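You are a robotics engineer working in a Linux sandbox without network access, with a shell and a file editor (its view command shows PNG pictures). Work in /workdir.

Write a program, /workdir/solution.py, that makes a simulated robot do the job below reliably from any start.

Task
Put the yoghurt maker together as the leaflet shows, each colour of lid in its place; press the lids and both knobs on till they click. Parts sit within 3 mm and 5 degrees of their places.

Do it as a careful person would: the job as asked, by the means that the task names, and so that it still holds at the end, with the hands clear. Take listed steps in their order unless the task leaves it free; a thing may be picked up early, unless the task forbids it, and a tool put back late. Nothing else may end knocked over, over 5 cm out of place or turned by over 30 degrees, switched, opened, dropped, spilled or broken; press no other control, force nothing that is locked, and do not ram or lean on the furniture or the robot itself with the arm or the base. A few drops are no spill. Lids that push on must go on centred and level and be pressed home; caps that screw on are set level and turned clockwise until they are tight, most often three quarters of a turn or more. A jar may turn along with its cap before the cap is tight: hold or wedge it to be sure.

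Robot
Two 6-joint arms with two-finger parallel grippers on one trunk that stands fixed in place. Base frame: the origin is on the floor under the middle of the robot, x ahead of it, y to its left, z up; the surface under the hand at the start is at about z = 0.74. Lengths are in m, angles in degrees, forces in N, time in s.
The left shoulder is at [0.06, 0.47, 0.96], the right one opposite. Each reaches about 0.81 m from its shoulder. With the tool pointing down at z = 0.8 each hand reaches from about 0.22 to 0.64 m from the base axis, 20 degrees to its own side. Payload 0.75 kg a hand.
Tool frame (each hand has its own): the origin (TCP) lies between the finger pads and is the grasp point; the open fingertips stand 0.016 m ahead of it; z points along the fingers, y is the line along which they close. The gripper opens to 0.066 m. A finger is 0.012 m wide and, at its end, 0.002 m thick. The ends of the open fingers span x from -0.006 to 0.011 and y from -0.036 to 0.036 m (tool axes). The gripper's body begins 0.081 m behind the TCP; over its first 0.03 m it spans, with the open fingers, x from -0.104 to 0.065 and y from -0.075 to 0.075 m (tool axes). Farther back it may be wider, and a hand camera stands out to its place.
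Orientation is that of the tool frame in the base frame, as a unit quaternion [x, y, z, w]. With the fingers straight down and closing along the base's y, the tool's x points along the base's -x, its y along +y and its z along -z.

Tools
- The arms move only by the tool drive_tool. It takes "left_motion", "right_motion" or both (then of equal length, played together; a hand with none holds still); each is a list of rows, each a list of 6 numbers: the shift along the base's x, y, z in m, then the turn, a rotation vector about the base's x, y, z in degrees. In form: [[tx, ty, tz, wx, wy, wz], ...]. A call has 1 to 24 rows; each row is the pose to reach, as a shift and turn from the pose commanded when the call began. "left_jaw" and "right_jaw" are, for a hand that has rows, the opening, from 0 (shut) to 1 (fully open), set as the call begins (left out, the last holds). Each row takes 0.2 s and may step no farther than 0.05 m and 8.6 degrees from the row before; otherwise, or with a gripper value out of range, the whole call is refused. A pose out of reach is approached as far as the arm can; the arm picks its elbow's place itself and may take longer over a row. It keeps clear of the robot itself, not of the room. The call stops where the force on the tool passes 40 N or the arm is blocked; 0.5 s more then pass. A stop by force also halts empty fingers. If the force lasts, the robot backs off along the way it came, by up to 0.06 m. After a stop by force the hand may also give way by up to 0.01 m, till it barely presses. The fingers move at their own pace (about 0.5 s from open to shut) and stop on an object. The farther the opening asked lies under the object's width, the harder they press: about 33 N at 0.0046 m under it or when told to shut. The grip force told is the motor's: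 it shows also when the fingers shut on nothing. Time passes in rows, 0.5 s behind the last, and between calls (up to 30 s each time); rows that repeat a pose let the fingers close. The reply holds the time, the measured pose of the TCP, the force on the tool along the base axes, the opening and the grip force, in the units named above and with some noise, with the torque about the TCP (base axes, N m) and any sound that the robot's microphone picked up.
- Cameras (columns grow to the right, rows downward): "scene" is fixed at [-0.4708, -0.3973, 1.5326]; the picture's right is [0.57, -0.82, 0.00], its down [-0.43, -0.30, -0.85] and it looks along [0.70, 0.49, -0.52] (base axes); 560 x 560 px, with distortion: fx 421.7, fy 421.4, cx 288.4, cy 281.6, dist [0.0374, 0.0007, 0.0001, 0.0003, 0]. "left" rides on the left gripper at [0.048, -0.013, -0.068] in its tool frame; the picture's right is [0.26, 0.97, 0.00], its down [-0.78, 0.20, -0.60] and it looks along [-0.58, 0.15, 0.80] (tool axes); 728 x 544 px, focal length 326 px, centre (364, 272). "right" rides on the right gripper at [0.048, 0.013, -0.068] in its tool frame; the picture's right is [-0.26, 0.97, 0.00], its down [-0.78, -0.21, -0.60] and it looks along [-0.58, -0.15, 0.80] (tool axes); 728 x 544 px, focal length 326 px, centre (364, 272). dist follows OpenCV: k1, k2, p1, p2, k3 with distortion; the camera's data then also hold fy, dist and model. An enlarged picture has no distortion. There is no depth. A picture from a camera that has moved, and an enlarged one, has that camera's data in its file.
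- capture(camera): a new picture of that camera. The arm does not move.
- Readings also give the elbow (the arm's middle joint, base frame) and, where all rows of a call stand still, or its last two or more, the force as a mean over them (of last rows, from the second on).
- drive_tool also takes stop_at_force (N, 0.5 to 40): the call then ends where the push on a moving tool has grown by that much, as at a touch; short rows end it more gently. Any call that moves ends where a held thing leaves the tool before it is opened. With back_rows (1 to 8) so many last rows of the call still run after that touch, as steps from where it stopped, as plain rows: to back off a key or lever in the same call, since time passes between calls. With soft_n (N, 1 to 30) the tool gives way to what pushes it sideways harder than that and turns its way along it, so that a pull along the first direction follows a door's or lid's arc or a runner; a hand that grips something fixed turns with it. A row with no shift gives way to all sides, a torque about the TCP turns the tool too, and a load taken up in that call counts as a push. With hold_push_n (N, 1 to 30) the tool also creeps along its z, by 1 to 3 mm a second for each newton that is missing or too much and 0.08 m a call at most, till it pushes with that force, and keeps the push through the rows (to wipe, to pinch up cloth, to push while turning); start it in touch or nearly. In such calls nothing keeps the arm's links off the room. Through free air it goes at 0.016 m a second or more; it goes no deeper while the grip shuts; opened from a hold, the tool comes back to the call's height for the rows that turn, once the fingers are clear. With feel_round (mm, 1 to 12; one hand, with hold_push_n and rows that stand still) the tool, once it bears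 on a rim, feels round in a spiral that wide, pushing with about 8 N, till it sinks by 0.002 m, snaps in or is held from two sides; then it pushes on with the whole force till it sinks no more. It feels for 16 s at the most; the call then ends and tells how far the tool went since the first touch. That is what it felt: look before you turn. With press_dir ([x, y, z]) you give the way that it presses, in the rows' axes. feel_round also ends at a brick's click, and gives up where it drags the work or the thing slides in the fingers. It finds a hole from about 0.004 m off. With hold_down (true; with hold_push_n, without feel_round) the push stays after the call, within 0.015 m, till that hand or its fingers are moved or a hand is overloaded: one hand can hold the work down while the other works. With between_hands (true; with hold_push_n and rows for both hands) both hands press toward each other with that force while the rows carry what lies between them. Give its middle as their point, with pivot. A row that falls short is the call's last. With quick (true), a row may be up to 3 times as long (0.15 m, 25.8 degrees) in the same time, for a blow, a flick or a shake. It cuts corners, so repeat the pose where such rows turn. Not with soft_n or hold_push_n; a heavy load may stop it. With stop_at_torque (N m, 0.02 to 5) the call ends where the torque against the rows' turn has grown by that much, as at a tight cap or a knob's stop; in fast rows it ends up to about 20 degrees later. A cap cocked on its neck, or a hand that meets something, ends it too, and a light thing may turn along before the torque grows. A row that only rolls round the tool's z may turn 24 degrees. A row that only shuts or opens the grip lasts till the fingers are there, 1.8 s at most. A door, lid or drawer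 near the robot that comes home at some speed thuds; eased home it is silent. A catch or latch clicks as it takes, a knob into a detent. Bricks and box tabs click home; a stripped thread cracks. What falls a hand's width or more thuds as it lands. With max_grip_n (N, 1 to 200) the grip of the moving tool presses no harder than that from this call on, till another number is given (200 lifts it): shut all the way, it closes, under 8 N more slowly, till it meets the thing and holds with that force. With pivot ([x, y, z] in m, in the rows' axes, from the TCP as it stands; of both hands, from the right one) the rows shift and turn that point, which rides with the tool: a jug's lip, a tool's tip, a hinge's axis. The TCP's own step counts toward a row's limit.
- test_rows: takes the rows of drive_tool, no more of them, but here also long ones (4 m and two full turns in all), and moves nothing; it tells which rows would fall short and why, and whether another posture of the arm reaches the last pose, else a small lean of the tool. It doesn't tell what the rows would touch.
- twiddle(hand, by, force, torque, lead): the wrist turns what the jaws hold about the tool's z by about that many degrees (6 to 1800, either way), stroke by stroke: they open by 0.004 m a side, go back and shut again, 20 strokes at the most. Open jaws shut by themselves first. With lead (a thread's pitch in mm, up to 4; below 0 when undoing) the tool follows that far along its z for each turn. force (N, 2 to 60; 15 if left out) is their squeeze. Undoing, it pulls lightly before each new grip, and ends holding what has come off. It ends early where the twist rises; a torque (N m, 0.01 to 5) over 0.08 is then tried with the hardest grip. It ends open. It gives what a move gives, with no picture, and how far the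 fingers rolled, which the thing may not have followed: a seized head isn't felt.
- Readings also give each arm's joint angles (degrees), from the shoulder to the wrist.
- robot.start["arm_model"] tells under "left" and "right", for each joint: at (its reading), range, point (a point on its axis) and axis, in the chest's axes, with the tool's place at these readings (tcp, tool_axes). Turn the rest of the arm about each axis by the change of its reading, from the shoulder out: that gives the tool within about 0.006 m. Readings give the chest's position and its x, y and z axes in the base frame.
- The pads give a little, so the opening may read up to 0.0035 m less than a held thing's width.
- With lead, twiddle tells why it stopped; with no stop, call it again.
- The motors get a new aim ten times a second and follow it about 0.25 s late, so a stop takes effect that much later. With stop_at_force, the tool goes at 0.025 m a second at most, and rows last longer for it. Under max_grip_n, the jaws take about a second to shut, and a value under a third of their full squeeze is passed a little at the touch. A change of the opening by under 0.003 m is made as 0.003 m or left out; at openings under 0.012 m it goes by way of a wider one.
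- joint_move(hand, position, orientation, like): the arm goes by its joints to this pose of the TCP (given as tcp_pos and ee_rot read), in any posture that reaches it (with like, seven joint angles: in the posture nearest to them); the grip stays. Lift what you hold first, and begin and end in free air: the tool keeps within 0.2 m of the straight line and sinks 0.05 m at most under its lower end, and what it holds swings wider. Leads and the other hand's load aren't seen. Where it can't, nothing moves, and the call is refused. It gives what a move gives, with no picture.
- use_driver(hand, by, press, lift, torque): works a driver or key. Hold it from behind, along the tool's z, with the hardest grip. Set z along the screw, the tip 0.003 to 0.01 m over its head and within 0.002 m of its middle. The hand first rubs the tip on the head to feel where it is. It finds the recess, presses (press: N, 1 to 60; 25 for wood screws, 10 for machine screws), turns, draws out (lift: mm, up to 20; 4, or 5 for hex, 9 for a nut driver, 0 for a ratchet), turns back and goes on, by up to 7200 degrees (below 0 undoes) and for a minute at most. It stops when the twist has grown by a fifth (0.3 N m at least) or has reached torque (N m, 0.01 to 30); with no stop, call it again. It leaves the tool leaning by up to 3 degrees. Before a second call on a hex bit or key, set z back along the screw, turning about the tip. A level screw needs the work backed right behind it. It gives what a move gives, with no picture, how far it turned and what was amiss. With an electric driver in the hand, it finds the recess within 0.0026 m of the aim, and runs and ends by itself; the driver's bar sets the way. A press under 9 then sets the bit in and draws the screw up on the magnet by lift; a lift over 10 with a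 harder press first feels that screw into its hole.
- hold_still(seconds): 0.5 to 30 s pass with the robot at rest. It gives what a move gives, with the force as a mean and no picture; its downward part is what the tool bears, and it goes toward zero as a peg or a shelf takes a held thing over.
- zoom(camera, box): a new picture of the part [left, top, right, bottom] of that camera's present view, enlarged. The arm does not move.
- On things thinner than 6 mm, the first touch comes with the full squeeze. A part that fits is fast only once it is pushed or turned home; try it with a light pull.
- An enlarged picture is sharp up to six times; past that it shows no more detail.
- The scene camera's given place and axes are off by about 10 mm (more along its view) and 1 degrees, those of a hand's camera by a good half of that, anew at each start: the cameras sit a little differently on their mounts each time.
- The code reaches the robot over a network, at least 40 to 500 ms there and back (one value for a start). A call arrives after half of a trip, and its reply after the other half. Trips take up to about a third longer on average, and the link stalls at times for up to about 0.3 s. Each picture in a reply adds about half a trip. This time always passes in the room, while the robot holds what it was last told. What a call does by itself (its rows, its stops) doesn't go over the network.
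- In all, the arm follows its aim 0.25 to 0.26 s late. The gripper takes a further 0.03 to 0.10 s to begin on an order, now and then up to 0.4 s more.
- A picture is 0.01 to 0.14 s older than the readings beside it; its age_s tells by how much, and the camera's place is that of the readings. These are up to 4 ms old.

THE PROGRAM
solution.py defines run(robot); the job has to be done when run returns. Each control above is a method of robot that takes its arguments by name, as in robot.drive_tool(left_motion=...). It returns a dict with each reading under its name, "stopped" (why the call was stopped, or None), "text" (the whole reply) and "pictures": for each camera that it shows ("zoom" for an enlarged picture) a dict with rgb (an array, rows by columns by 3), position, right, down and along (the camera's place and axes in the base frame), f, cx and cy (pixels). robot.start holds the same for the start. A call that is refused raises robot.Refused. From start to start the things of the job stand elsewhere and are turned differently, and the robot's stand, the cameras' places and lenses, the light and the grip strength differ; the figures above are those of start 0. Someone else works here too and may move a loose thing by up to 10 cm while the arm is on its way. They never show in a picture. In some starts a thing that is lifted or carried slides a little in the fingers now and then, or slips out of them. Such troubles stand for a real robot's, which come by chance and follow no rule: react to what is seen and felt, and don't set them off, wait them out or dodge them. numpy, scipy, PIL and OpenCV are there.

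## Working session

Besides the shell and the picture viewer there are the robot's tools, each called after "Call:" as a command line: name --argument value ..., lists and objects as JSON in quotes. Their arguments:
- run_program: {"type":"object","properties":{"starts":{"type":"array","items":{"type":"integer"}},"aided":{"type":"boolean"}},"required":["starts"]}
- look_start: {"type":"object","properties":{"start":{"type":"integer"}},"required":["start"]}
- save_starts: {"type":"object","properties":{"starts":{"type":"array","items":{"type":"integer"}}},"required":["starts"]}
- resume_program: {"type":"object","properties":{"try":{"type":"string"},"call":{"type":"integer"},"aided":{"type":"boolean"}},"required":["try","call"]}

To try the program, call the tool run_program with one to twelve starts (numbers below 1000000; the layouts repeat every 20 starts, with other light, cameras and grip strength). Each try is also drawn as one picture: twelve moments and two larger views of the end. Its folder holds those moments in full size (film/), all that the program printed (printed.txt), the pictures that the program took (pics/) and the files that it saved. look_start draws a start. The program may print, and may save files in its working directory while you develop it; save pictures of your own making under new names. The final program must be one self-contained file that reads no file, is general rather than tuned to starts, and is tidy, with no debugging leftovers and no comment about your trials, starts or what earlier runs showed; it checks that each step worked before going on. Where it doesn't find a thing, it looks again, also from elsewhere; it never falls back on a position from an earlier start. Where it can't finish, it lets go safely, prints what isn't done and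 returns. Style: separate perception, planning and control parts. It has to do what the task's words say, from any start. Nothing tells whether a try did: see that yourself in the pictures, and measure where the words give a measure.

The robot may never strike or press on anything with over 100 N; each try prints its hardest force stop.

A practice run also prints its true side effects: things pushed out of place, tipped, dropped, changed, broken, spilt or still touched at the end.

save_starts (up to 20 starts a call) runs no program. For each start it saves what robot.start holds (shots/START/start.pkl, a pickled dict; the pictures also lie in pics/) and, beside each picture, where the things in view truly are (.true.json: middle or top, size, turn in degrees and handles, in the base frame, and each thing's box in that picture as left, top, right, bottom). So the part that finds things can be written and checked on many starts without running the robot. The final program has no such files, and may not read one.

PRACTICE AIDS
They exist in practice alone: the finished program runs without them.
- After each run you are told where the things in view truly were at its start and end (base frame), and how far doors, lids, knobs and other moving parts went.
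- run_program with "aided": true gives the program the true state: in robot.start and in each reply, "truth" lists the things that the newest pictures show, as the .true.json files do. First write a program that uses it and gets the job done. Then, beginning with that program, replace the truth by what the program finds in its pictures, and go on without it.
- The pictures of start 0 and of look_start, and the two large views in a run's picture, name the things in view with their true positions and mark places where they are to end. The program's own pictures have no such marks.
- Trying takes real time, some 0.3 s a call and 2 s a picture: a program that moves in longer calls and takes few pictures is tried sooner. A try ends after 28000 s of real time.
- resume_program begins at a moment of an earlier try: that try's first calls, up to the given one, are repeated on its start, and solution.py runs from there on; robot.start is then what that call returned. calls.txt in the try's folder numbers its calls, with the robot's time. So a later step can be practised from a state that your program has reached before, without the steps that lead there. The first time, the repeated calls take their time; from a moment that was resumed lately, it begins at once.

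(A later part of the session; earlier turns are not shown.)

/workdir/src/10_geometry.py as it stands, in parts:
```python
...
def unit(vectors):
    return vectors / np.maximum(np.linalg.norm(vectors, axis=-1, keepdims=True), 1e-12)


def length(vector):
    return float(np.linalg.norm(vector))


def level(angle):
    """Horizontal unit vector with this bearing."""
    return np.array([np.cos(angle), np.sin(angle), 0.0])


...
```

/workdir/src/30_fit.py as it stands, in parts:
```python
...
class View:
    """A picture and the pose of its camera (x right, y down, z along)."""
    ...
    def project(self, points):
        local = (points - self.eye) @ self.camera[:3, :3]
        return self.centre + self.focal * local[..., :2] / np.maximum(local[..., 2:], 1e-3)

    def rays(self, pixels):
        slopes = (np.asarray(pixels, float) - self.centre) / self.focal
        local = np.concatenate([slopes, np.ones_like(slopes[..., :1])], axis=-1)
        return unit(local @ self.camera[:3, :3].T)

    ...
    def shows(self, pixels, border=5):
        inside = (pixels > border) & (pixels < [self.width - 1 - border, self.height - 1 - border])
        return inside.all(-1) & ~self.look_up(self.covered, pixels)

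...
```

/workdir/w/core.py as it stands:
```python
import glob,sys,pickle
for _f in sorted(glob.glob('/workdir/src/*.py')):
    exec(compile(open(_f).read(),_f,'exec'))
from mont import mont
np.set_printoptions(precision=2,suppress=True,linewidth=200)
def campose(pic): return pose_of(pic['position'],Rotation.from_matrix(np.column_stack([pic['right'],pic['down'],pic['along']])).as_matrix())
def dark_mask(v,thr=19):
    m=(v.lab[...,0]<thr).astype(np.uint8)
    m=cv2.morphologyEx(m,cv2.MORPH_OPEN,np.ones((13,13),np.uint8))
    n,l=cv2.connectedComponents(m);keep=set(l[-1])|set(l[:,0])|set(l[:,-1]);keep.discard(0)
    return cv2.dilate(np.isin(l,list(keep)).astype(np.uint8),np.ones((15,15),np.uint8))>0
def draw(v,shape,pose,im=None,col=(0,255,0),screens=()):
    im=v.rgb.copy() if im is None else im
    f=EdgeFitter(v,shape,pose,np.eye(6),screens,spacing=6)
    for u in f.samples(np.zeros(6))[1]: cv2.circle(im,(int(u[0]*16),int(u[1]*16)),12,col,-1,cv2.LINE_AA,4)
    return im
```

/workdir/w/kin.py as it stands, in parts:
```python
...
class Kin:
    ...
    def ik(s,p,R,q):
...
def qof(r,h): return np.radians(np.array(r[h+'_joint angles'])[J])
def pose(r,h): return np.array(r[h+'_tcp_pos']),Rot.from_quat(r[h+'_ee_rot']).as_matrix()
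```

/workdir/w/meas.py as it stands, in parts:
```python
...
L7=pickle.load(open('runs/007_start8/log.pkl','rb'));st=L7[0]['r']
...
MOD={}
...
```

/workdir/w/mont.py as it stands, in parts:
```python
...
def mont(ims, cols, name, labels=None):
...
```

View /workdir/w/a.png

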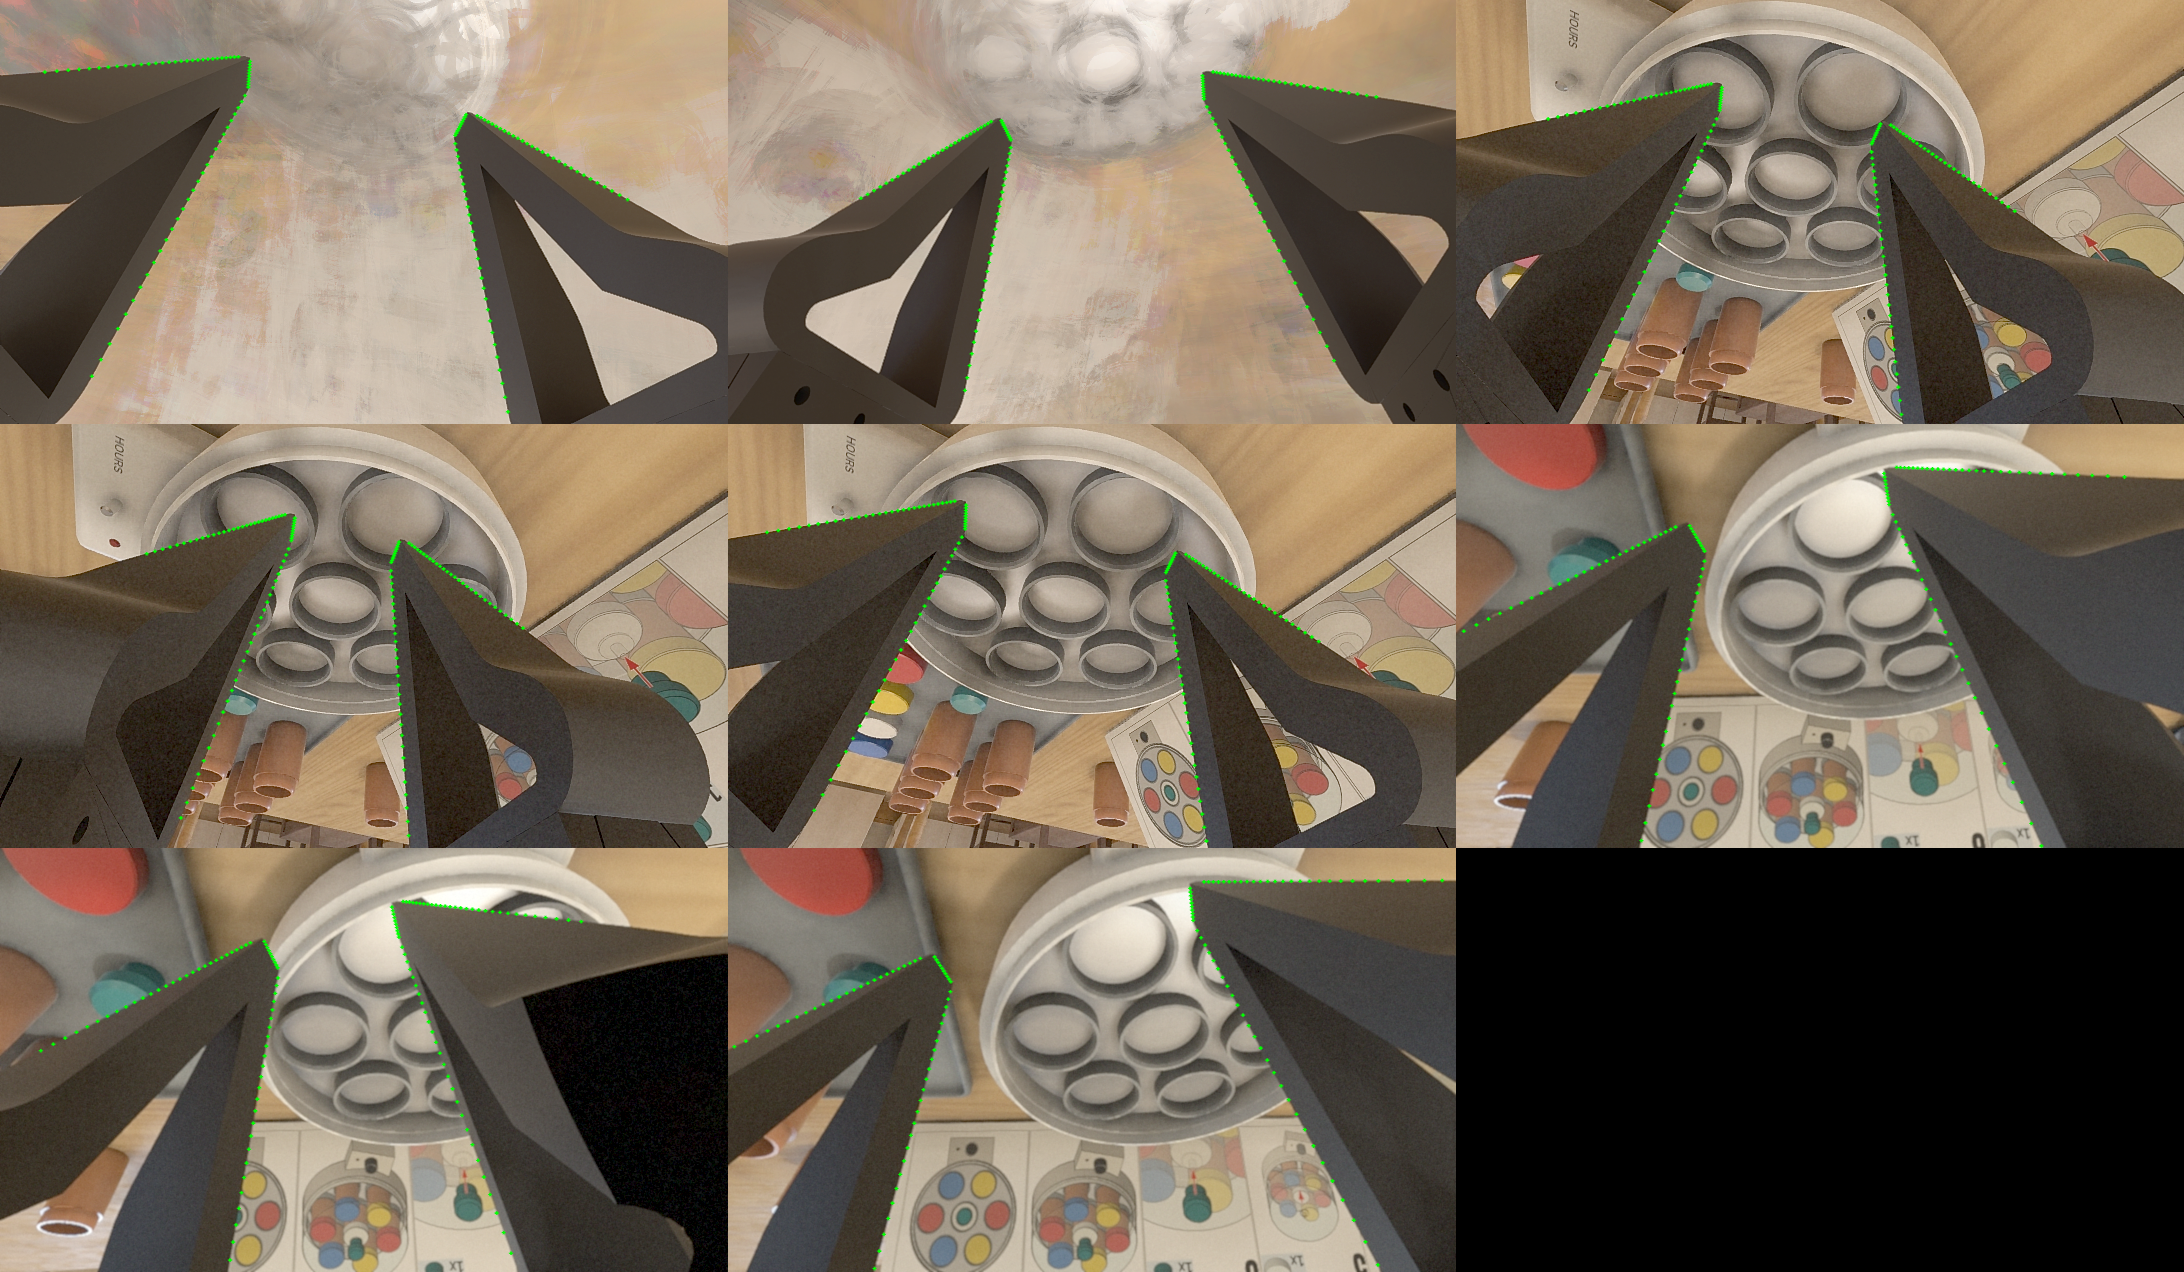

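```bash
cd /workdir
cat exp/e2.py exp/e3.py; cat > w/play.py <<'EOF'
from core import *
from kin import Kin,qof,pose
L=pickle.load(open(glob.glob('runs/'+sys.argv[1]+'*')[0]+'/log.pkl','rb'));st=L[0]['r'];prev=None
for n,e in enumerate(L):
    if e['tag'] in('cap','zoom','start'):continue
    h=e.get('hand',prev and prev[0]);K=Kin(st,h);q=K.ik(*pose(e['last'],h),qof(e['last'],h));qc=K.ik(*e['cmd'][h],q)
    if prev and prev[0]==h and int(sys.argv[2])<=n<int(sys.argv[3]):print(n,e['tag'][:5],e['last']['t'],'dcmd',(qc-prev[1])/DEG,'u',(qc-q)/DEG,'dp',(pose(e['last'],h)[0]-prev[2])/MM)
    prev=(h,qc,pose(e['last'],h)[0])
EOF
python3 w/play.py 005 0 45
```

```text
def run(robot):
    b=Rob(robot);h='left';K=Kin(robot.start,h)
    try:
        p=np.array([0.40,0.15,0.92]);R=tool_R(heading(h,p)+10,20)
        b.jm(h,p,R)
        for t in [0.5,0.5,0.5,0.5,1,1,2,4,8]: b.still(t)
        q0=K.ik(p,R,qof(b.last,h))
        for j in range(6):
            seq=[1,2,3,4,5,4,3,2,1,0,-1,-2,-3,-4,-5,-3,-1,0,1,2,3,0]
            for a in seq:
                q=q0.copy();q[j]+=np.radians(a)
                b.go(h,*K.fk(q),tag=f'j{j} {a}')
    finally:
        b.save()
def run(robot):
    b=Rob(robot);h='left';K=Kin(robot.start,h)
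    try:
        p=np.array([0.40,0.15,0.92]);R=tool_R(heading(h,p)+10,20)
        b.jm(h,p,R)
        q0=K.ik(p,R,qof(b.last,h))
        for j in [0,1,2,4]:
            seq=list(np.arange(0,2.4,0.15))+list(np.arange(2.4,0,-0.15))
            for a in seq:
                q=q0.copy();q[j]+=np.radians(a)
                b.go(h,*K.fk(q),tag=f'j{j} {a:.2f}')
        for i in range(12): b.go(h,*K.fk(q0),tag='same')
    finally:
        b.save()
2 j0 0. 2.9 dcmd [ 0.  0. -0.  0. -0. -0.] u [-0.19 -1.49 -0.38 -0.09  0.17 -0.27] dp [ 0.4 -0.2  0.1]
3 j0 0. 3.8 dcmd [ 0.15  0.   -0.    0.   -0.   -0.  ] u [-0.04 -1.52 -0.38 -0.03  0.05 -0.31] dp [-0.2  0.4 -0.4]
4 j0 0. 4.7 dcmd [ 0.15 -0.    0.   -0.   -0.    0.  ] u [ 0.1  -1.49 -0.42 -0.16 -0.04 -0.01] dp [-0.6  0.1 -0.1]
5 j0 0. 5.6 dcmd [ 0.15 -0.   -0.   -0.    0.    0.  ] u [ 0.25 -1.48 -0.41 -0.16 -0.06 -0.01] dp [0.  0.  0.1]
6 j0 0. 6.5 dcmd [0.15 0.   0.   0.   0.   0.  ] u [ 0.33 -1.49 -0.38 -0.16 -0.07  0.07] dp [-0.3 -0.5  0.1]
7 j0 0. 7.4 dcmd [ 0.15 -0.    0.    0.   -0.   -0.  ] u [ 0.37 -1.45 -0.38 -0.23 -0.23  0.07] dp [-1.1 -0.4  0.1]
8 j0 0. 8.3 dcmd [ 0.15 -0.   -0.    0.    0.   -0.  ] u [ 0.31 -1.4  -0.46 -0.19 -0.2   0.1 ] dp [-1.3 -0.9  0. ]
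9 j0 1. 9.2 dcmd [ 0.15  0.    0.   -0.   -0.    0.  ] u [ 0.28 -1.44 -0.36 -0.23 -0.38  0.06] dp [-1.1 -1.1  0.1]
10 j0 1. 10.1 dcmd [ 0.15  0.   -0.   -0.    0.   -0.  ] u [ 0.12 -1.42 -0.34  0.23 -0.33 -0.01] dp [-0.7 -1.2  0.4]
11 j0 1. 11.0 dcmd [ 0.15 -0.    0.   -0.   -0.    0.  ] u [ 0.02 -1.42 -0.38  0.4  -0.22 -0.26] dp [-1.  -1.3 -0.1]
12 j0 1. 11.9 dcmd [ 0.15 -0.   -0.    0.    0.   -0.  ] u [ 0.06 -1.42 -0.37  0.47 -0.24 -0.52] dp [-0.5 -0.5  0.1]
13 j0 1. 12.8 dcmd [ 0.15  0.   -0.    0.    0.   -0.  ] u [ 0.15 -1.4  -0.38  0.27  0.12 -0.47] dp [ 0.  -1.6  0.4]
14 j0 1. 13.7 dcmd [ 0.15  0.    0.    0.   -0.   -0.  ] u [ 0.18 -1.39 -0.41  0.    0.27 -0.19] dp [-1.  -1.4  0. ]
15 j0 1. 14.7 dcmd [ 0.15  0.   -0.   -0.    0.    0.  ] u [ 0.23 -1.34 -0.46  0.01  0.26 -0.18] dp [-0.7 -0.3  0.1]
16 j0 2. 15.6 dcmd [ 0.15 -0.    0.    0.   -0.   -0.  ] u [ 0.19 -1.36 -0.49  0.07  0.3  -0.26] dp [-1.  -1.  -0.2]
17 j0 2. 16.6 dcmd [ 0.15  0.   -0.    0.   -0.   -0.  ] u [ 0.18 -1.38 -0.4   0.11  0.23 -0.33] dp [-0.7 -1.   0.2]
18 j0 2. 17.4 dcmd [ 0.15 -0.    0.   -0.    0.    0.  ] u [ 0.18 -1.34 -0.45  0.13  0.24 -0.24] dp [-1.  -0.7  0.1]
19 j0 2. 18.4 dcmd [-0.15  0.    0.   -0.   -0.    0.  ] u [ 0.02 -1.34 -0.42  0.13  0.21 -0.25] dp [ 0.  -0.1  0.1]
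20 j0 2. 19.3 dcmd [-0.15 -0.    0.    0.    0.   -0.  ] u [-0.14 -1.32 -0.45  0.08  0.22  0.  ] dp [-0.2  0.   0. ]
21 j0 1. 20.2 dcmd [-0.15  0.   -0.   -0.   -0.    0.  ] u [-0.27 -1.32 -0.46  0.07  0.22  0.03] dp [0.1 0.1 0. ]
22 j0 1. 21.1 dcmd [-0.15  0.   -0.    0.    0.   -0.  ] u [-0.33 -1.33 -0.51  0.07  0.29 -0.  ] dp [ 0.4  0.5 -0.3]
23 j0 1. 22.0 dcmd [-0.15 -0.    0.   -0.   -0.    0.  ] u [-0.3  -1.29 -0.48  0.17  0.16 -0.13] dp [1.1 1.4 0.4]
24 j0 1. 22.9 dcmd [-0.15 -0.    0.   -0.   -0.    0.  ] u [-0.25 -1.3  -0.48  0.11  0.19 -0.01] dp [ 1.1  1.  -0.1]
25 j0 1. 23.8 dcmd [-0.15  0.   -0.   -0.    0.    0.  ] u [-0.21 -1.21 -0.64  0.17  0.38 -0.09] dp [1.  1.3 0. ]
26 j0 1. 24.7 dcmd [-0.15  0.   -0.   -0.   -0.    0.  ] u [-0.33 -1.21 -0.62  0.18  0.34 -0.21] dp [0.2 0.2 0.1]
27 j0 1. 25.6 dcmd [-0.15 -0.    0.    0.   -0.   -0.  ] u [-0.26 -1.22 -0.62  0.12  0.37 -0.06] dp [ 1.2  1.1 -0.1]
28 j0 0. 26.5 dcmd [-0.15  0.   -0.   -0.    0.    0.  ] u [-0.2  -1.19 -0.66  0.05  0.39  0.08] dp [1.  1.2 0.1]
29 j0 0. 27.4 dcmd [-0.15  0.    0.    0.   -0.   -0.  ] u [-0.21 -1.17 -0.68  0.02  0.39  0.09] dp [0.6 0.8 0. ]
30 j0 0. 28.3 dcmd [-0.15 -0.   -0.   -0.    0.    0.  ] u [-0.33 -1.17 -0.65  0.17  0.3  -0.08] dp [0.4 0.5 0.1]
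31 j0 0. 29.2 dcmd [-0.15 -0.    0.    0.   -0.   -0.  ] u [-0.25 -1.18 -0.6   0.09  0.28  0.1 ] dp [1.3 1.1 0.2]
32 j0 0. 30.1 dcmd [-0.15  0.   -0.   -0.    0.    0.  ] u [-0.29 -1.14 -0.66  0.18  0.39 -0.11] dp [0.8 0.7 0.1]
33 j0 0. 31.0 dcmd [-0.15 -0.    0.    0.   -0.   -0.  ] u [-0.37 -1.11 -0.67  0.3  -0.11 -0.13] dp [-0.5  1.9 -0.3]
34 j1 0. 31.9 dcmd [-0.15  0.   -0.   -0.   -0.    0.  ] u [-0.36 -1.13 -0.65  0.42 -0.15 -0.25] dp [ 1.1  1.2 -0.1]
35 j1 0. 32.8 dcmd [-0.    0.15 -0.    0.    0.   -0.  ] u [-0.26 -0.93 -0.69  0.44  0.11 -0.29] dp [1.  0.1 0.4]
36 j1 0. 33.9 dcmd [ 0.    0.15  0.   -0.   -0.    0.  ] u [-0.2  -0.77 -0.71  0.22  0.33 -0.11] dp [ 0.4 -0.5  0.2]
37 j1 0. 34.8 dcmd [ 0.    0.15 -0.   -0.    0.    0.  ] u [-0.25 -0.68 -0.57  0.17 -0.28 -0.14] dp [-1.2  0.6 -0.3]
38 j1 0. 35.7 dcmd [-0.    0.15 -0.    0.    0.   -0.  ] u [-0.18 -0.48 -0.68  0.05  0.12  0.02] dp [ 0.6 -0.4  0.1]
39 j1 0. 36.6 dcmd [-0.    0.15 -0.    0.    0.   -0.  ] u [-0.21 -0.38 -0.62  0.14  0.2  -0.06] dp [ 0.4 -0.4  0.1]
40 j1 0. 37.5 dcmd [-0.    0.15 -0.    0.    0.   -0.  ] u [-0.16 -0.25 -0.67 -0.05  0.08  0.1 ] dp [-0.5  0.5 -0.6]
41 j1 1. 38.5 dcmd [ 0.    0.15 -0.   -0.    0.    0.  ] u [-0.23 -0.27 -0.58  0.18 -0.08 -0.14] dp [-0.1  0.1 -1. ]
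42 j1 1. 39.4 dcmd [-0.    0.15 -0.    0.    0.   -0.  ] u [-0.22 -0.13 -0.68  0.19  0.03 -0.14] dp [-0.1  0.2 -0.5]
43 j1 1. 40.3 dcmd [-0.    0.15  0.    0.   -0.   -0.  ] u [-0.18 -0.22 -0.65  0.08  0.17  0.1 ] dp [ 0.3 -0.2 -1.7]
44 j1 1. 41.2 dcmd [-0.    0.15 -0.    0.    0.   -0.  ] u [-0.17 -0.18 -0.67  0.14  0.12  0.03] dp [-0.1  0.4 -1. ]
```

```bash
cd /workdir && cat > w/top.py <<'EOF'
from core import *
import json
ims=[]
for s in range(20):
    st=pickle.load(open(f'shots/{s}/start.pkl','rb'))
    T=json.load(open(f'shots/{s}/pics/000_scene.true.json'))['things']
    for c in('left','right'):T+=json.load(open(f'shots/{s}/pics/000_{c}.true.json'))['things']
    mk=[t for t in T if t['name']=='yoghurt maker'][0];a=(mk['yaw']+90)*DEG;C=np.r_[mk['centre'][:2],0.74]+0.022*level(a)
    xs=np.arange(0.9,0.1,-0.002);ys=np.arange(0.6,-0.55,-0.0024);G=np.stack(np.broadcast_arrays(xs[:,None],ys[None],0.74),-1)
    pic=st['pictures']['scene'];v=View(pic,campose(pic));u=v.project(G).astype(np.float32)
    im=cv2.remap(v.rgb,u[...,0],u[...,1],cv2.INTER_LINEAR)
    px=lambda p:(int((0.6-p[1])/0.0024),int((0.9-p[0])/0.002))
    cv2.ellipse(im,px(C),(43,51),0,0,360,(0,255,0),1)
    cv2.line(im,px(C+0.14*level(a)+0.2*level(a+np.pi/2)),px(C+0.14*level(a)-0.2*level(a+np.pi/2)),(255,0,255),1)
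    cv2.line(im,px([0.2,0.6]),px([0.2,-0.6]),(0,255,255),1)
    ims.append(im)
mont(ims,4,'w/a.png',list(range(20)))
EOF
rm -f w/a.png; python3 w/top.py
```

```text
(no output)
```

View /workdir/w/a.png

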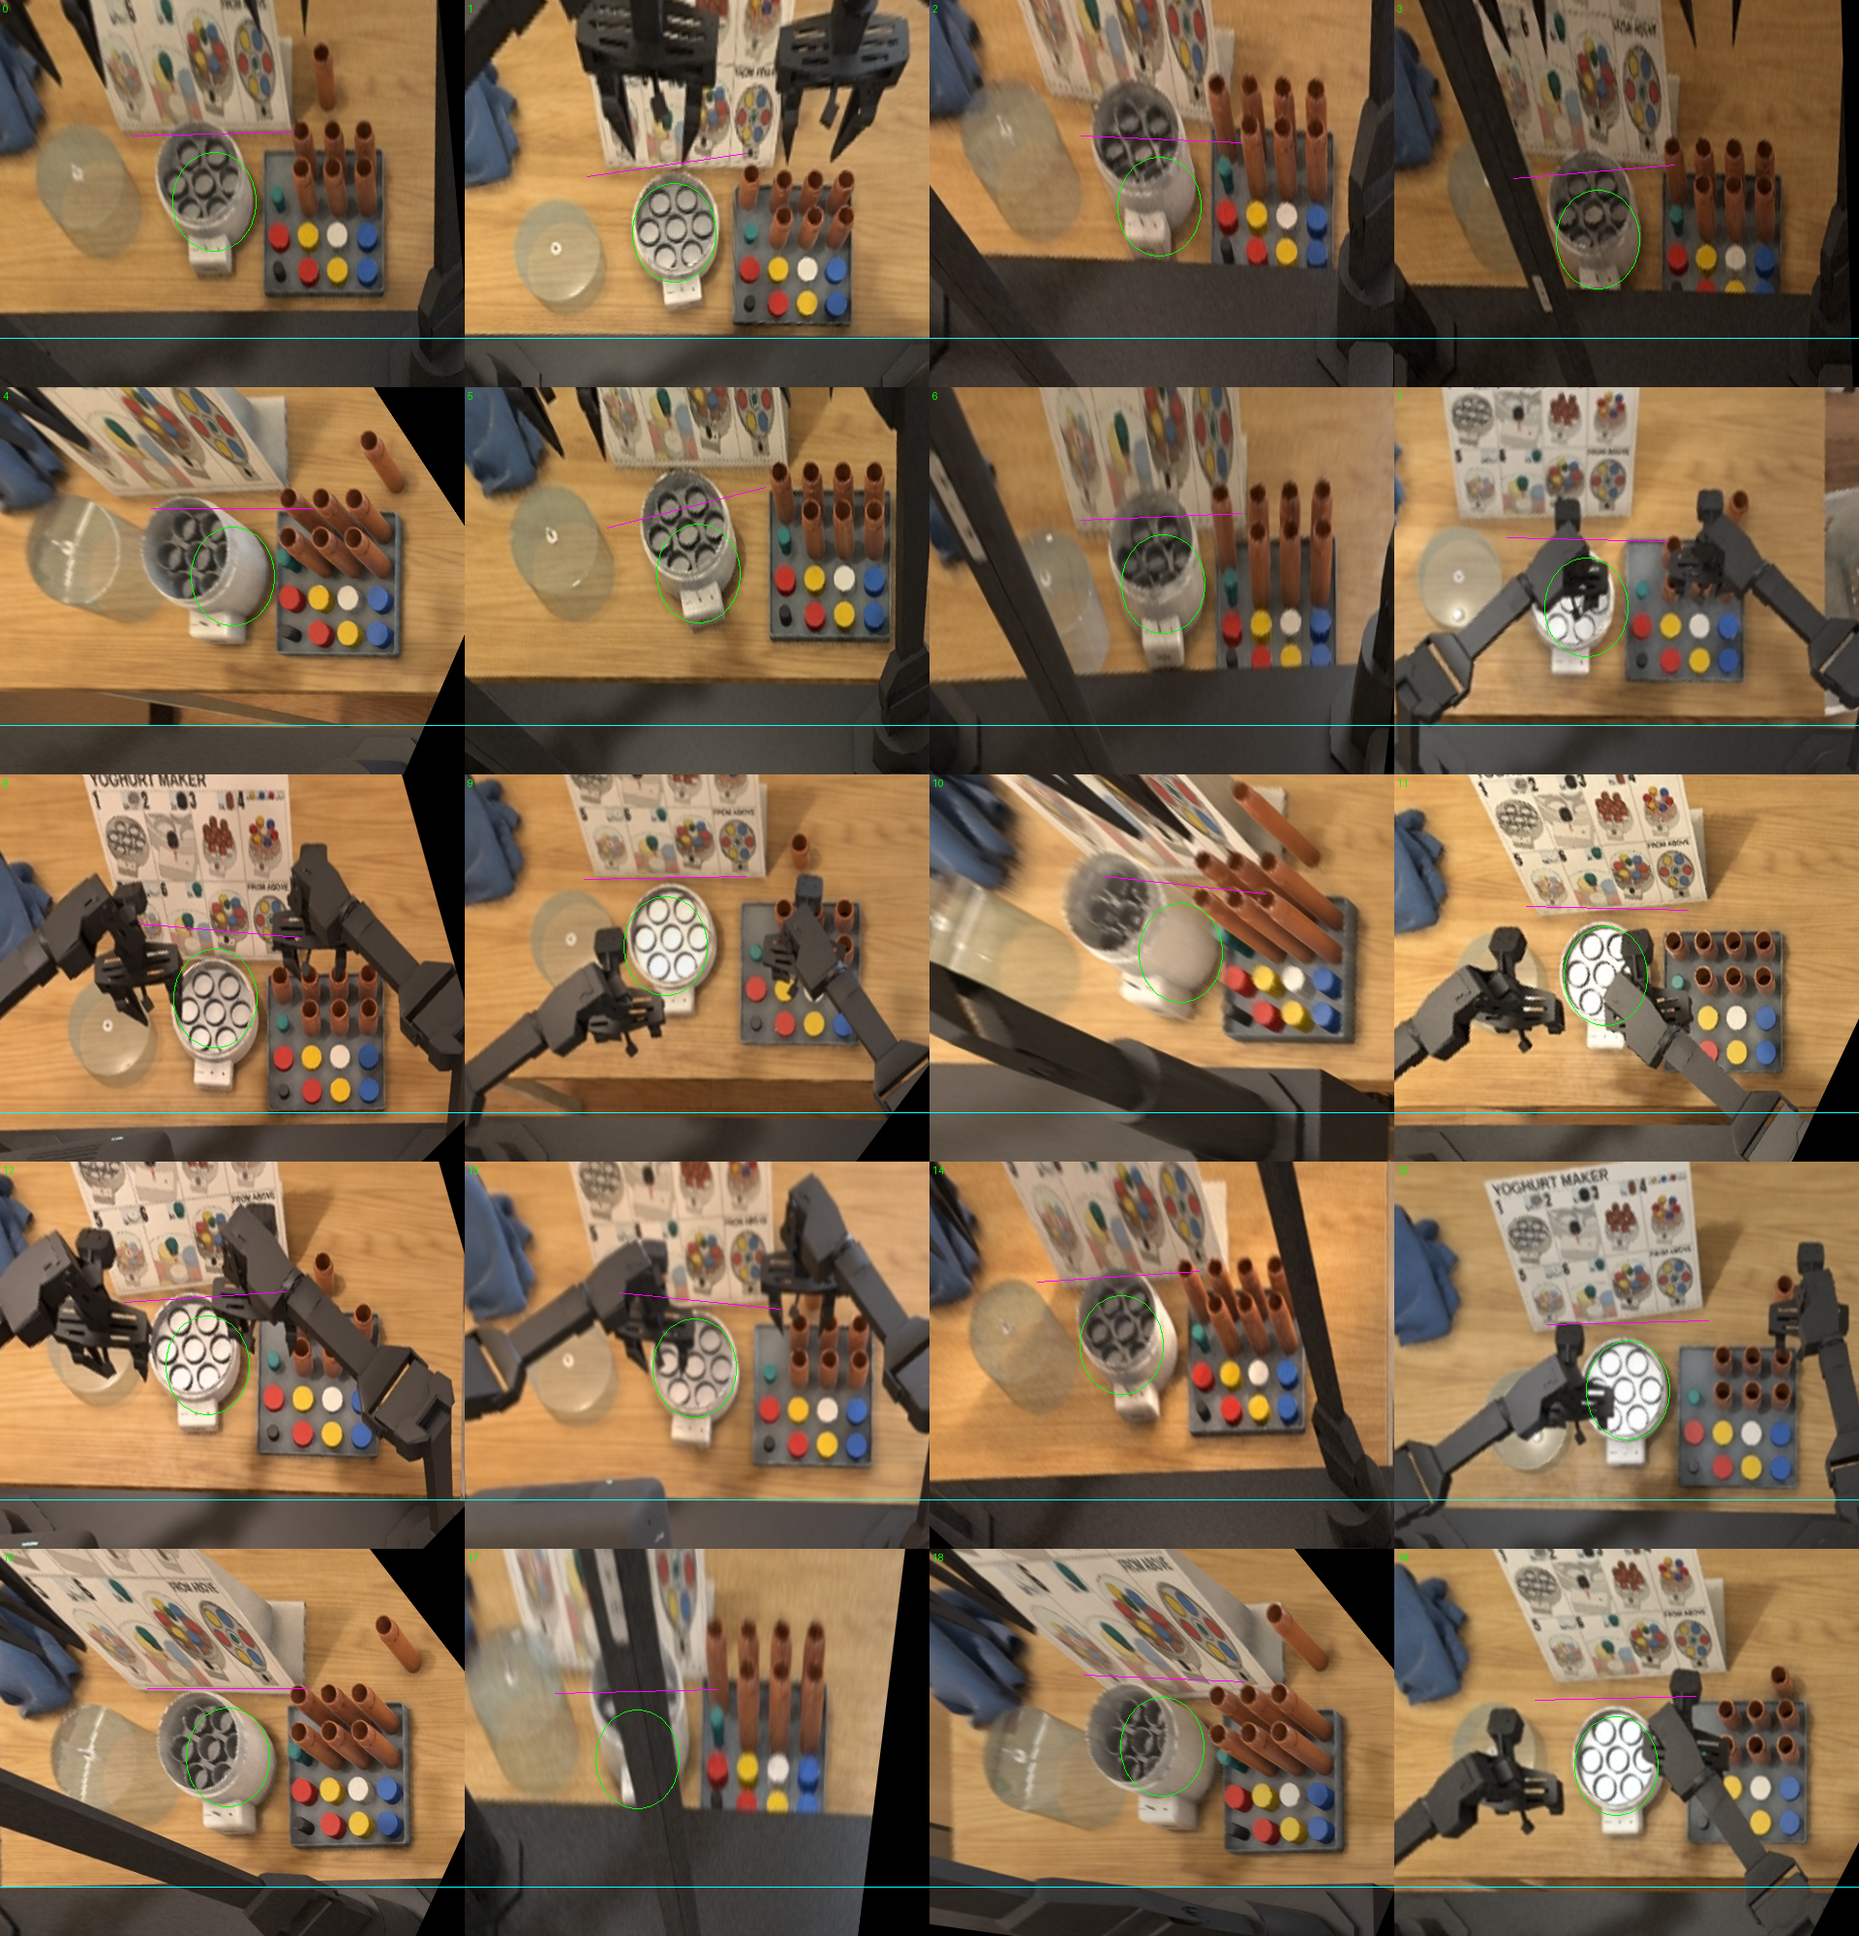

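```bash
cd /workdir && cat > w/leaf.py <<'EOF'
from meas import *
V=[]
for e in L7:
    if e['tag']=='cap':
        pic=e['r']['pictures'][e['cam']];V.append(View(pic,MOD[e['cam']](campose(pic),e['last'])))
V=[v for v in V if v.camera[2,2]>-0.65][::2];print(len(V))
sift=cv2.SIFT_create();F=[sift.detectAndCompute(cv2.cvtColor(v.rgb,cv2.COLOR_RGB2GRAY),None) for v in V];P=[]
for i in range(len(V)):
  for j in range(i):
    if length(V[i].eye-V[j].eye)<0.05:continue
    for a,b in cv2.BFMatcher().knnMatch(F[i][1],F[j][1],2):
        if a.distance<0.65*b.distance:
            r1=V[i].rays(F[i][0][a.queryIdx].pt);r2=V[j].rays(F[j][0][a.trainIdx].pt)
            t=np.linalg.lstsq(np.c_[r1,-r2],V[j].eye-V[i].eye,rcond=None)[0];p1=V[i].eye+t[0]*r1;p2=V[j].eye+t[1]*r2
            if length(p1-p2)<0.002 and 0.5<p1[0]<0.8 and .75<p1[2]<1.1 and -.15<p1[1]<.35 and t.min()>.1:P.append((p1+p2)/2)
P=np.array(P);print(len(P))
c=least_squares(lambda c:P[:,0]-c[0]-c[1]*P[:,1]-c[2]*(P[:,2]-.74),[.58,0,.4],loss='cauchy',f_scale=.002).x;print(c*1000,np.degrees(np.arctan(c[1:])))
o=np.array([c[0],0,.74]);ey=unit(np.array([c[1],1,0]));n=unit(np.array([1,-c[1],-c[2]]));ez=np.cross(n,ey);print(ez)
ys=np.arange(0.38,-0.2,-0.0004);zs=np.arange(0.36,-0.03,-0.0004);G=o+ys[None,:,None]*ey+zs[:,None,None]*ez;A=[]
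for v in V:
    u=v.project(G).astype(np.float32);im=cv2.remap(v.rgb,u[...,0],u[...,1],cv2.INTER_LINEAR).astype(np.float32);v.covered=dark_mask(v,25);im[~v.shows(u)]=np.nan;A.append(im)
im=np.nan_to_num(np.nanmedian(A,0)).astype(np.uint8)
for y in np.arange(-0.15,0.38,0.05):cv2.putText(im,f'|{y*1000:.0f}',(int((0.38-y)/.0004)-2,965),0,.5,(0,255,0))
for z in np.arange(0,0.36,0.05):cv2.putText(im,f'_{z*1000:.0f}',(0,int((0.36-z)/.0004)),0,.5,(0,255,0))
mont([im],1,'w/a.png')
EOF
rm -f w/a.png; python3 w/leaf.py 2>&1 | grep -v Warn
```

```text
  im=np.nan_to_num(np.nanmedian(A,0)).astype(np.uint8)
22
4322
[565.77  25.23 573.93] [ 1.45 29.85]
[ 0.5  -0.01  0.87]
```

View /workdir/w/a.png

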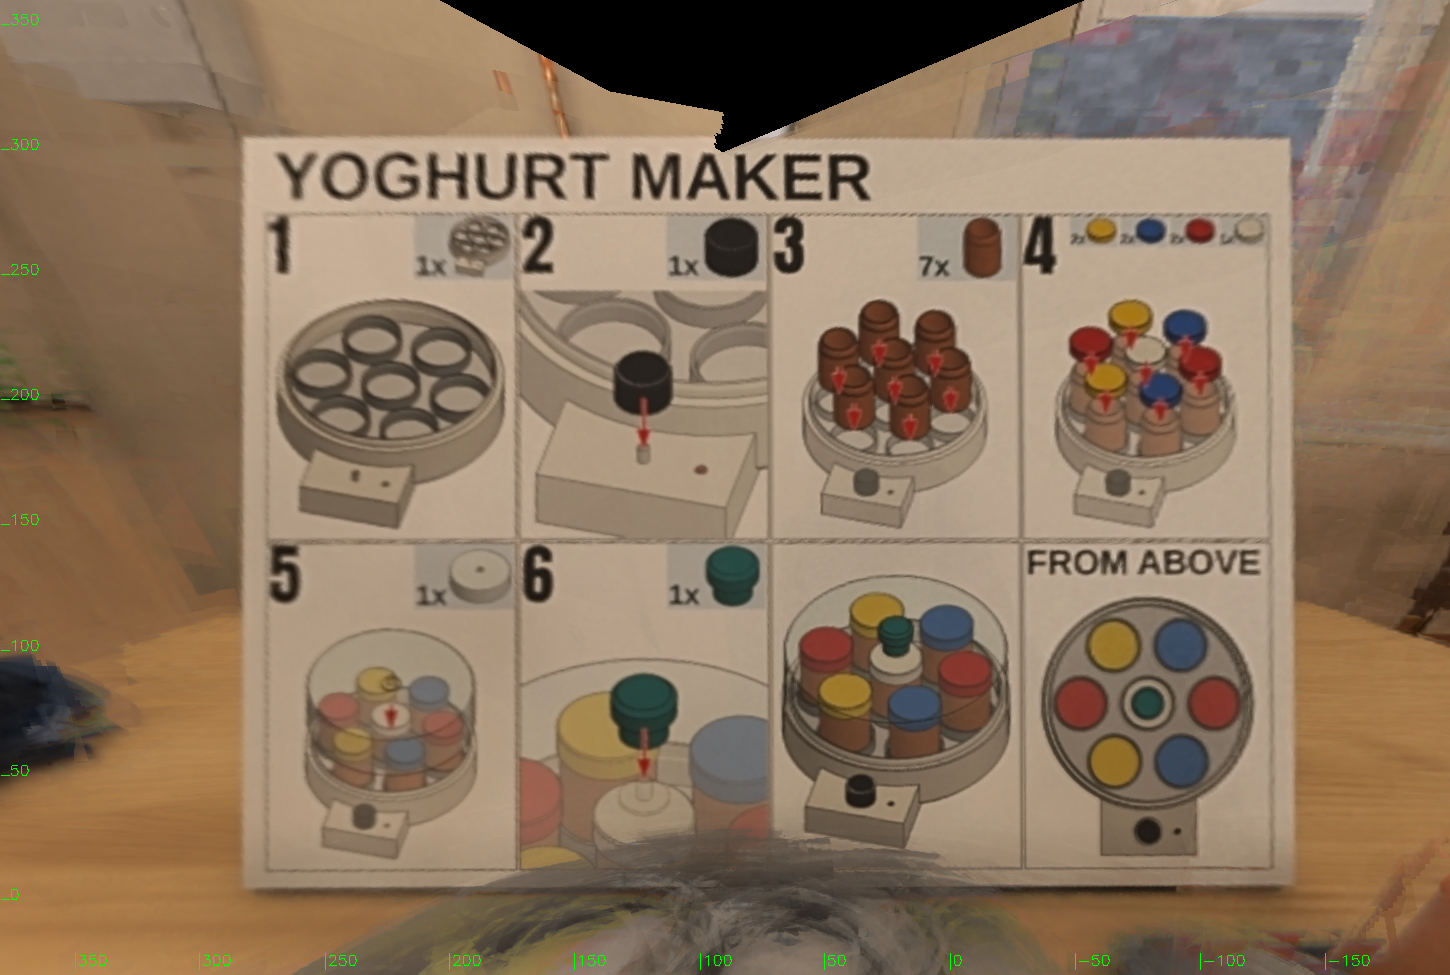

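```bash
cd /workdir && df -h . | tail -1 && ls runs/007_start8/pics | head -5 && cat runs/007_start8/pics/$(ls runs/007_start8/pics | grep json | head -1) ; head -5 runs/007_start8/calls.txt | cut -c1-300; python3 - <<'EOF'
import pickle,numpy as np
L=pickle.load(open('/workdir/runs/007_start8/log.pkl','rb'))
print(L[3]['r']['text']);print(L[3]['r'].keys())
for s in range(20):
    st=pickle.load(open(f'/workdir/shots/{s}/start.pkl','rb'));print(s,st['left_tcp_pos'],st['right_tcp_pos'],st['left_opening'],st['chest position'])
EOF
```

```text
/dev/vda        252G  1.9G   80G   3% /
000_left.json
000_left.png
000_right.json
000_right.png
000_scene.json
{"position": [0.2256, 0.0829, 1.1204], "right": [-0.2516, 0.9676, 0.0215], "down": [0.7842, 0.1908, 0.5904], "along": [0.5671, 0.1655, -0.8068], "f": 325.6, "cx": 364.0, "cy": 272.0, "age_s": 0.033}1 1.4 s joint_move
2 2.9 s joint_move
3 4.9 s drive_tool
4 6.0 s hold_still
5 6.1 s capture
t: 4.9
left_tcp_pos: [0.3655, 0.0825, 0.9318]
left_ee_rot: [0.206, 0.972, 0.033, 0.11]
left_wrist_force: [-5.2, 8.8, -1.3]
left_wrist_torque: [-0.07, 0.07, -0.12]
left_opening: 0.066
left_grip_force: 0.0
left_joint angles: [56.4, 25.0, 0.0, 80.5, -12.3, 68.5, 36.3]
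left_elbow: [0.1599, 0.3188, 1.207]
right_tcp_pos: [0.2991, -0.3493, 0.9946]
right_ee_rot: [-0.001, 1.0, -0.004, -0.01]
right_wrist_force: [4.8, 3.1, 1.8]
right_wrist_torque: [-0.04, 0.1, -0.12]
right_opening: 0.066
right_grip_force: 0.1
right_joint angles: [26.7, -14.8, 0.0, 118.4, 0.1, 77.7, 26.5]
right_elbow: [0.0431, -0.4789, 1.265]
left joints allow a turn about the tool's z of: [210.0, -130.0]
chest position: [-0.0, -0.0002, 0.96]
chest axes: [[1.0, 0.0, 0.0], [0.0, 1.0, 0.0], [0.0, 0.0, 1.0]]
dict_keys(['stopped', 'text', 't', 'left_tcp_pos', 'left_ee_rot', 'left_wrist_force', 'left_wrist_torque', 'left_opening', 'left_grip_force', 'left_joint angles', 'left_elbow', 'right_tcp_pos', 'right_ee_rot', 'right_wrist_force', 'right_wrist_torque', 'right_opening', 'right_grip_force', 'right_joint angles', 'right_elbow', "left joints allow a turn about the tool's z of", 'chest position', 'chest axes', 'truth', 'pictures'])
0 [0.2763, 0.0863, 1.0613] [0.3581, -0.2148, 1.05] 0.0659 [-0.0001, -0.0001, 0.96]
1 [0.2802, 0.0723, 1.0816] [0.3194, -0.1505, 1.0449] 0.0659 [0.0001, -0.0001, 0.9598]
2 [0.3476, 0.0607, 0.9937] [0.3562, -0.2186, 1.0492] 0.0661 [-0.0, 0.0003, 0.9599]
3 [0.3343, 0.1156, 1.0024] [0.3529, -0.223, 1.0042] 0.0661 [-0.0, 0.0001, 0.96]
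4 [0.3471, 0.0605, 0.9589] [0.4046, -0.27, 1.0253] 0.066 [0.0001, 0.0001, 0.9599]
5 [0.3446, 0.0761, 1.0286] [0.4037, -0.3017, 1.0369] 0.0661 [0.0001, -0.0001, 0.9601]
6 [0.2811, 0.0688, 1.0677] [0.3472, -0.2331, 1.0711] 0.066 [-0.0001, -0.0001, 0.96]
7 [0.3292, 0.129, 1.0347] [0.3886, -0.1497, 0.9599] 0.0659 [0.0, 0.0, 0.9598]
8 [0.2728, 0.0966, 1.0527] [0.3653, -0.2011, 1.001] 0.066 [-0.0, -0.0002, 0.96]
9 [0.2765, 0.0864, 1.0569] [0.3896, -0.2309, 0.9866] 0.066 [0.0001, -0.0, 0.9601]
10 [0.2799, 0.0731, 1.0869] [0.2641, -0.7689, 1.006] 0.0659 [0.0, 0.0001, 0.96]
11 [0.3372, 0.1044, 1.0103] [0.3226, -0.1433, 1.0257] 0.0661 [-0.0001, 0.0, 0.9599]
12 [0.2691, 0.1086, 1.0597] [0.3254, -0.1367, 1.044] 0.0659 [-0.0001, -0.0002, 0.96]
13 [0.3477, 0.056, 0.959] [0.3853, -0.2155, 1.01] 0.066 [-0.0001, 0.0001, 0.9603]
14 [0.3602, 0.2111, 0.9981] [0.3355, -0.7044, 0.9933] 0.066 [-0.0001, -0.0, 0.96]
15 [0.2851, 0.0485, 1.039] [0.4418, -0.3838, 0.9862] 0.0659 [0.0001, 0.0001, 0.9598]
16 [0.3481, 0.0547, 1.0001] [0.3599, -0.2122, 1.0482] 0.066 [0.0001, 0.0001, 0.9598]
17 [0.3063, 0.1787, 1.0801] [0.3462, -0.0648, 1.0213] 0.0659 [-0.0001, 0.0002, 0.96]
18 [0.3461, 0.0666, 0.9949] [0.4147, -0.273, 0.9813] 0.066 [0.0, 0.0, 0.96]
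19 [0.2812, 0.0685, 1.0813] [0.3368, -0.2478, 1.0782] 0.066 [-0.0001, 0.0001, 0.9599]
```

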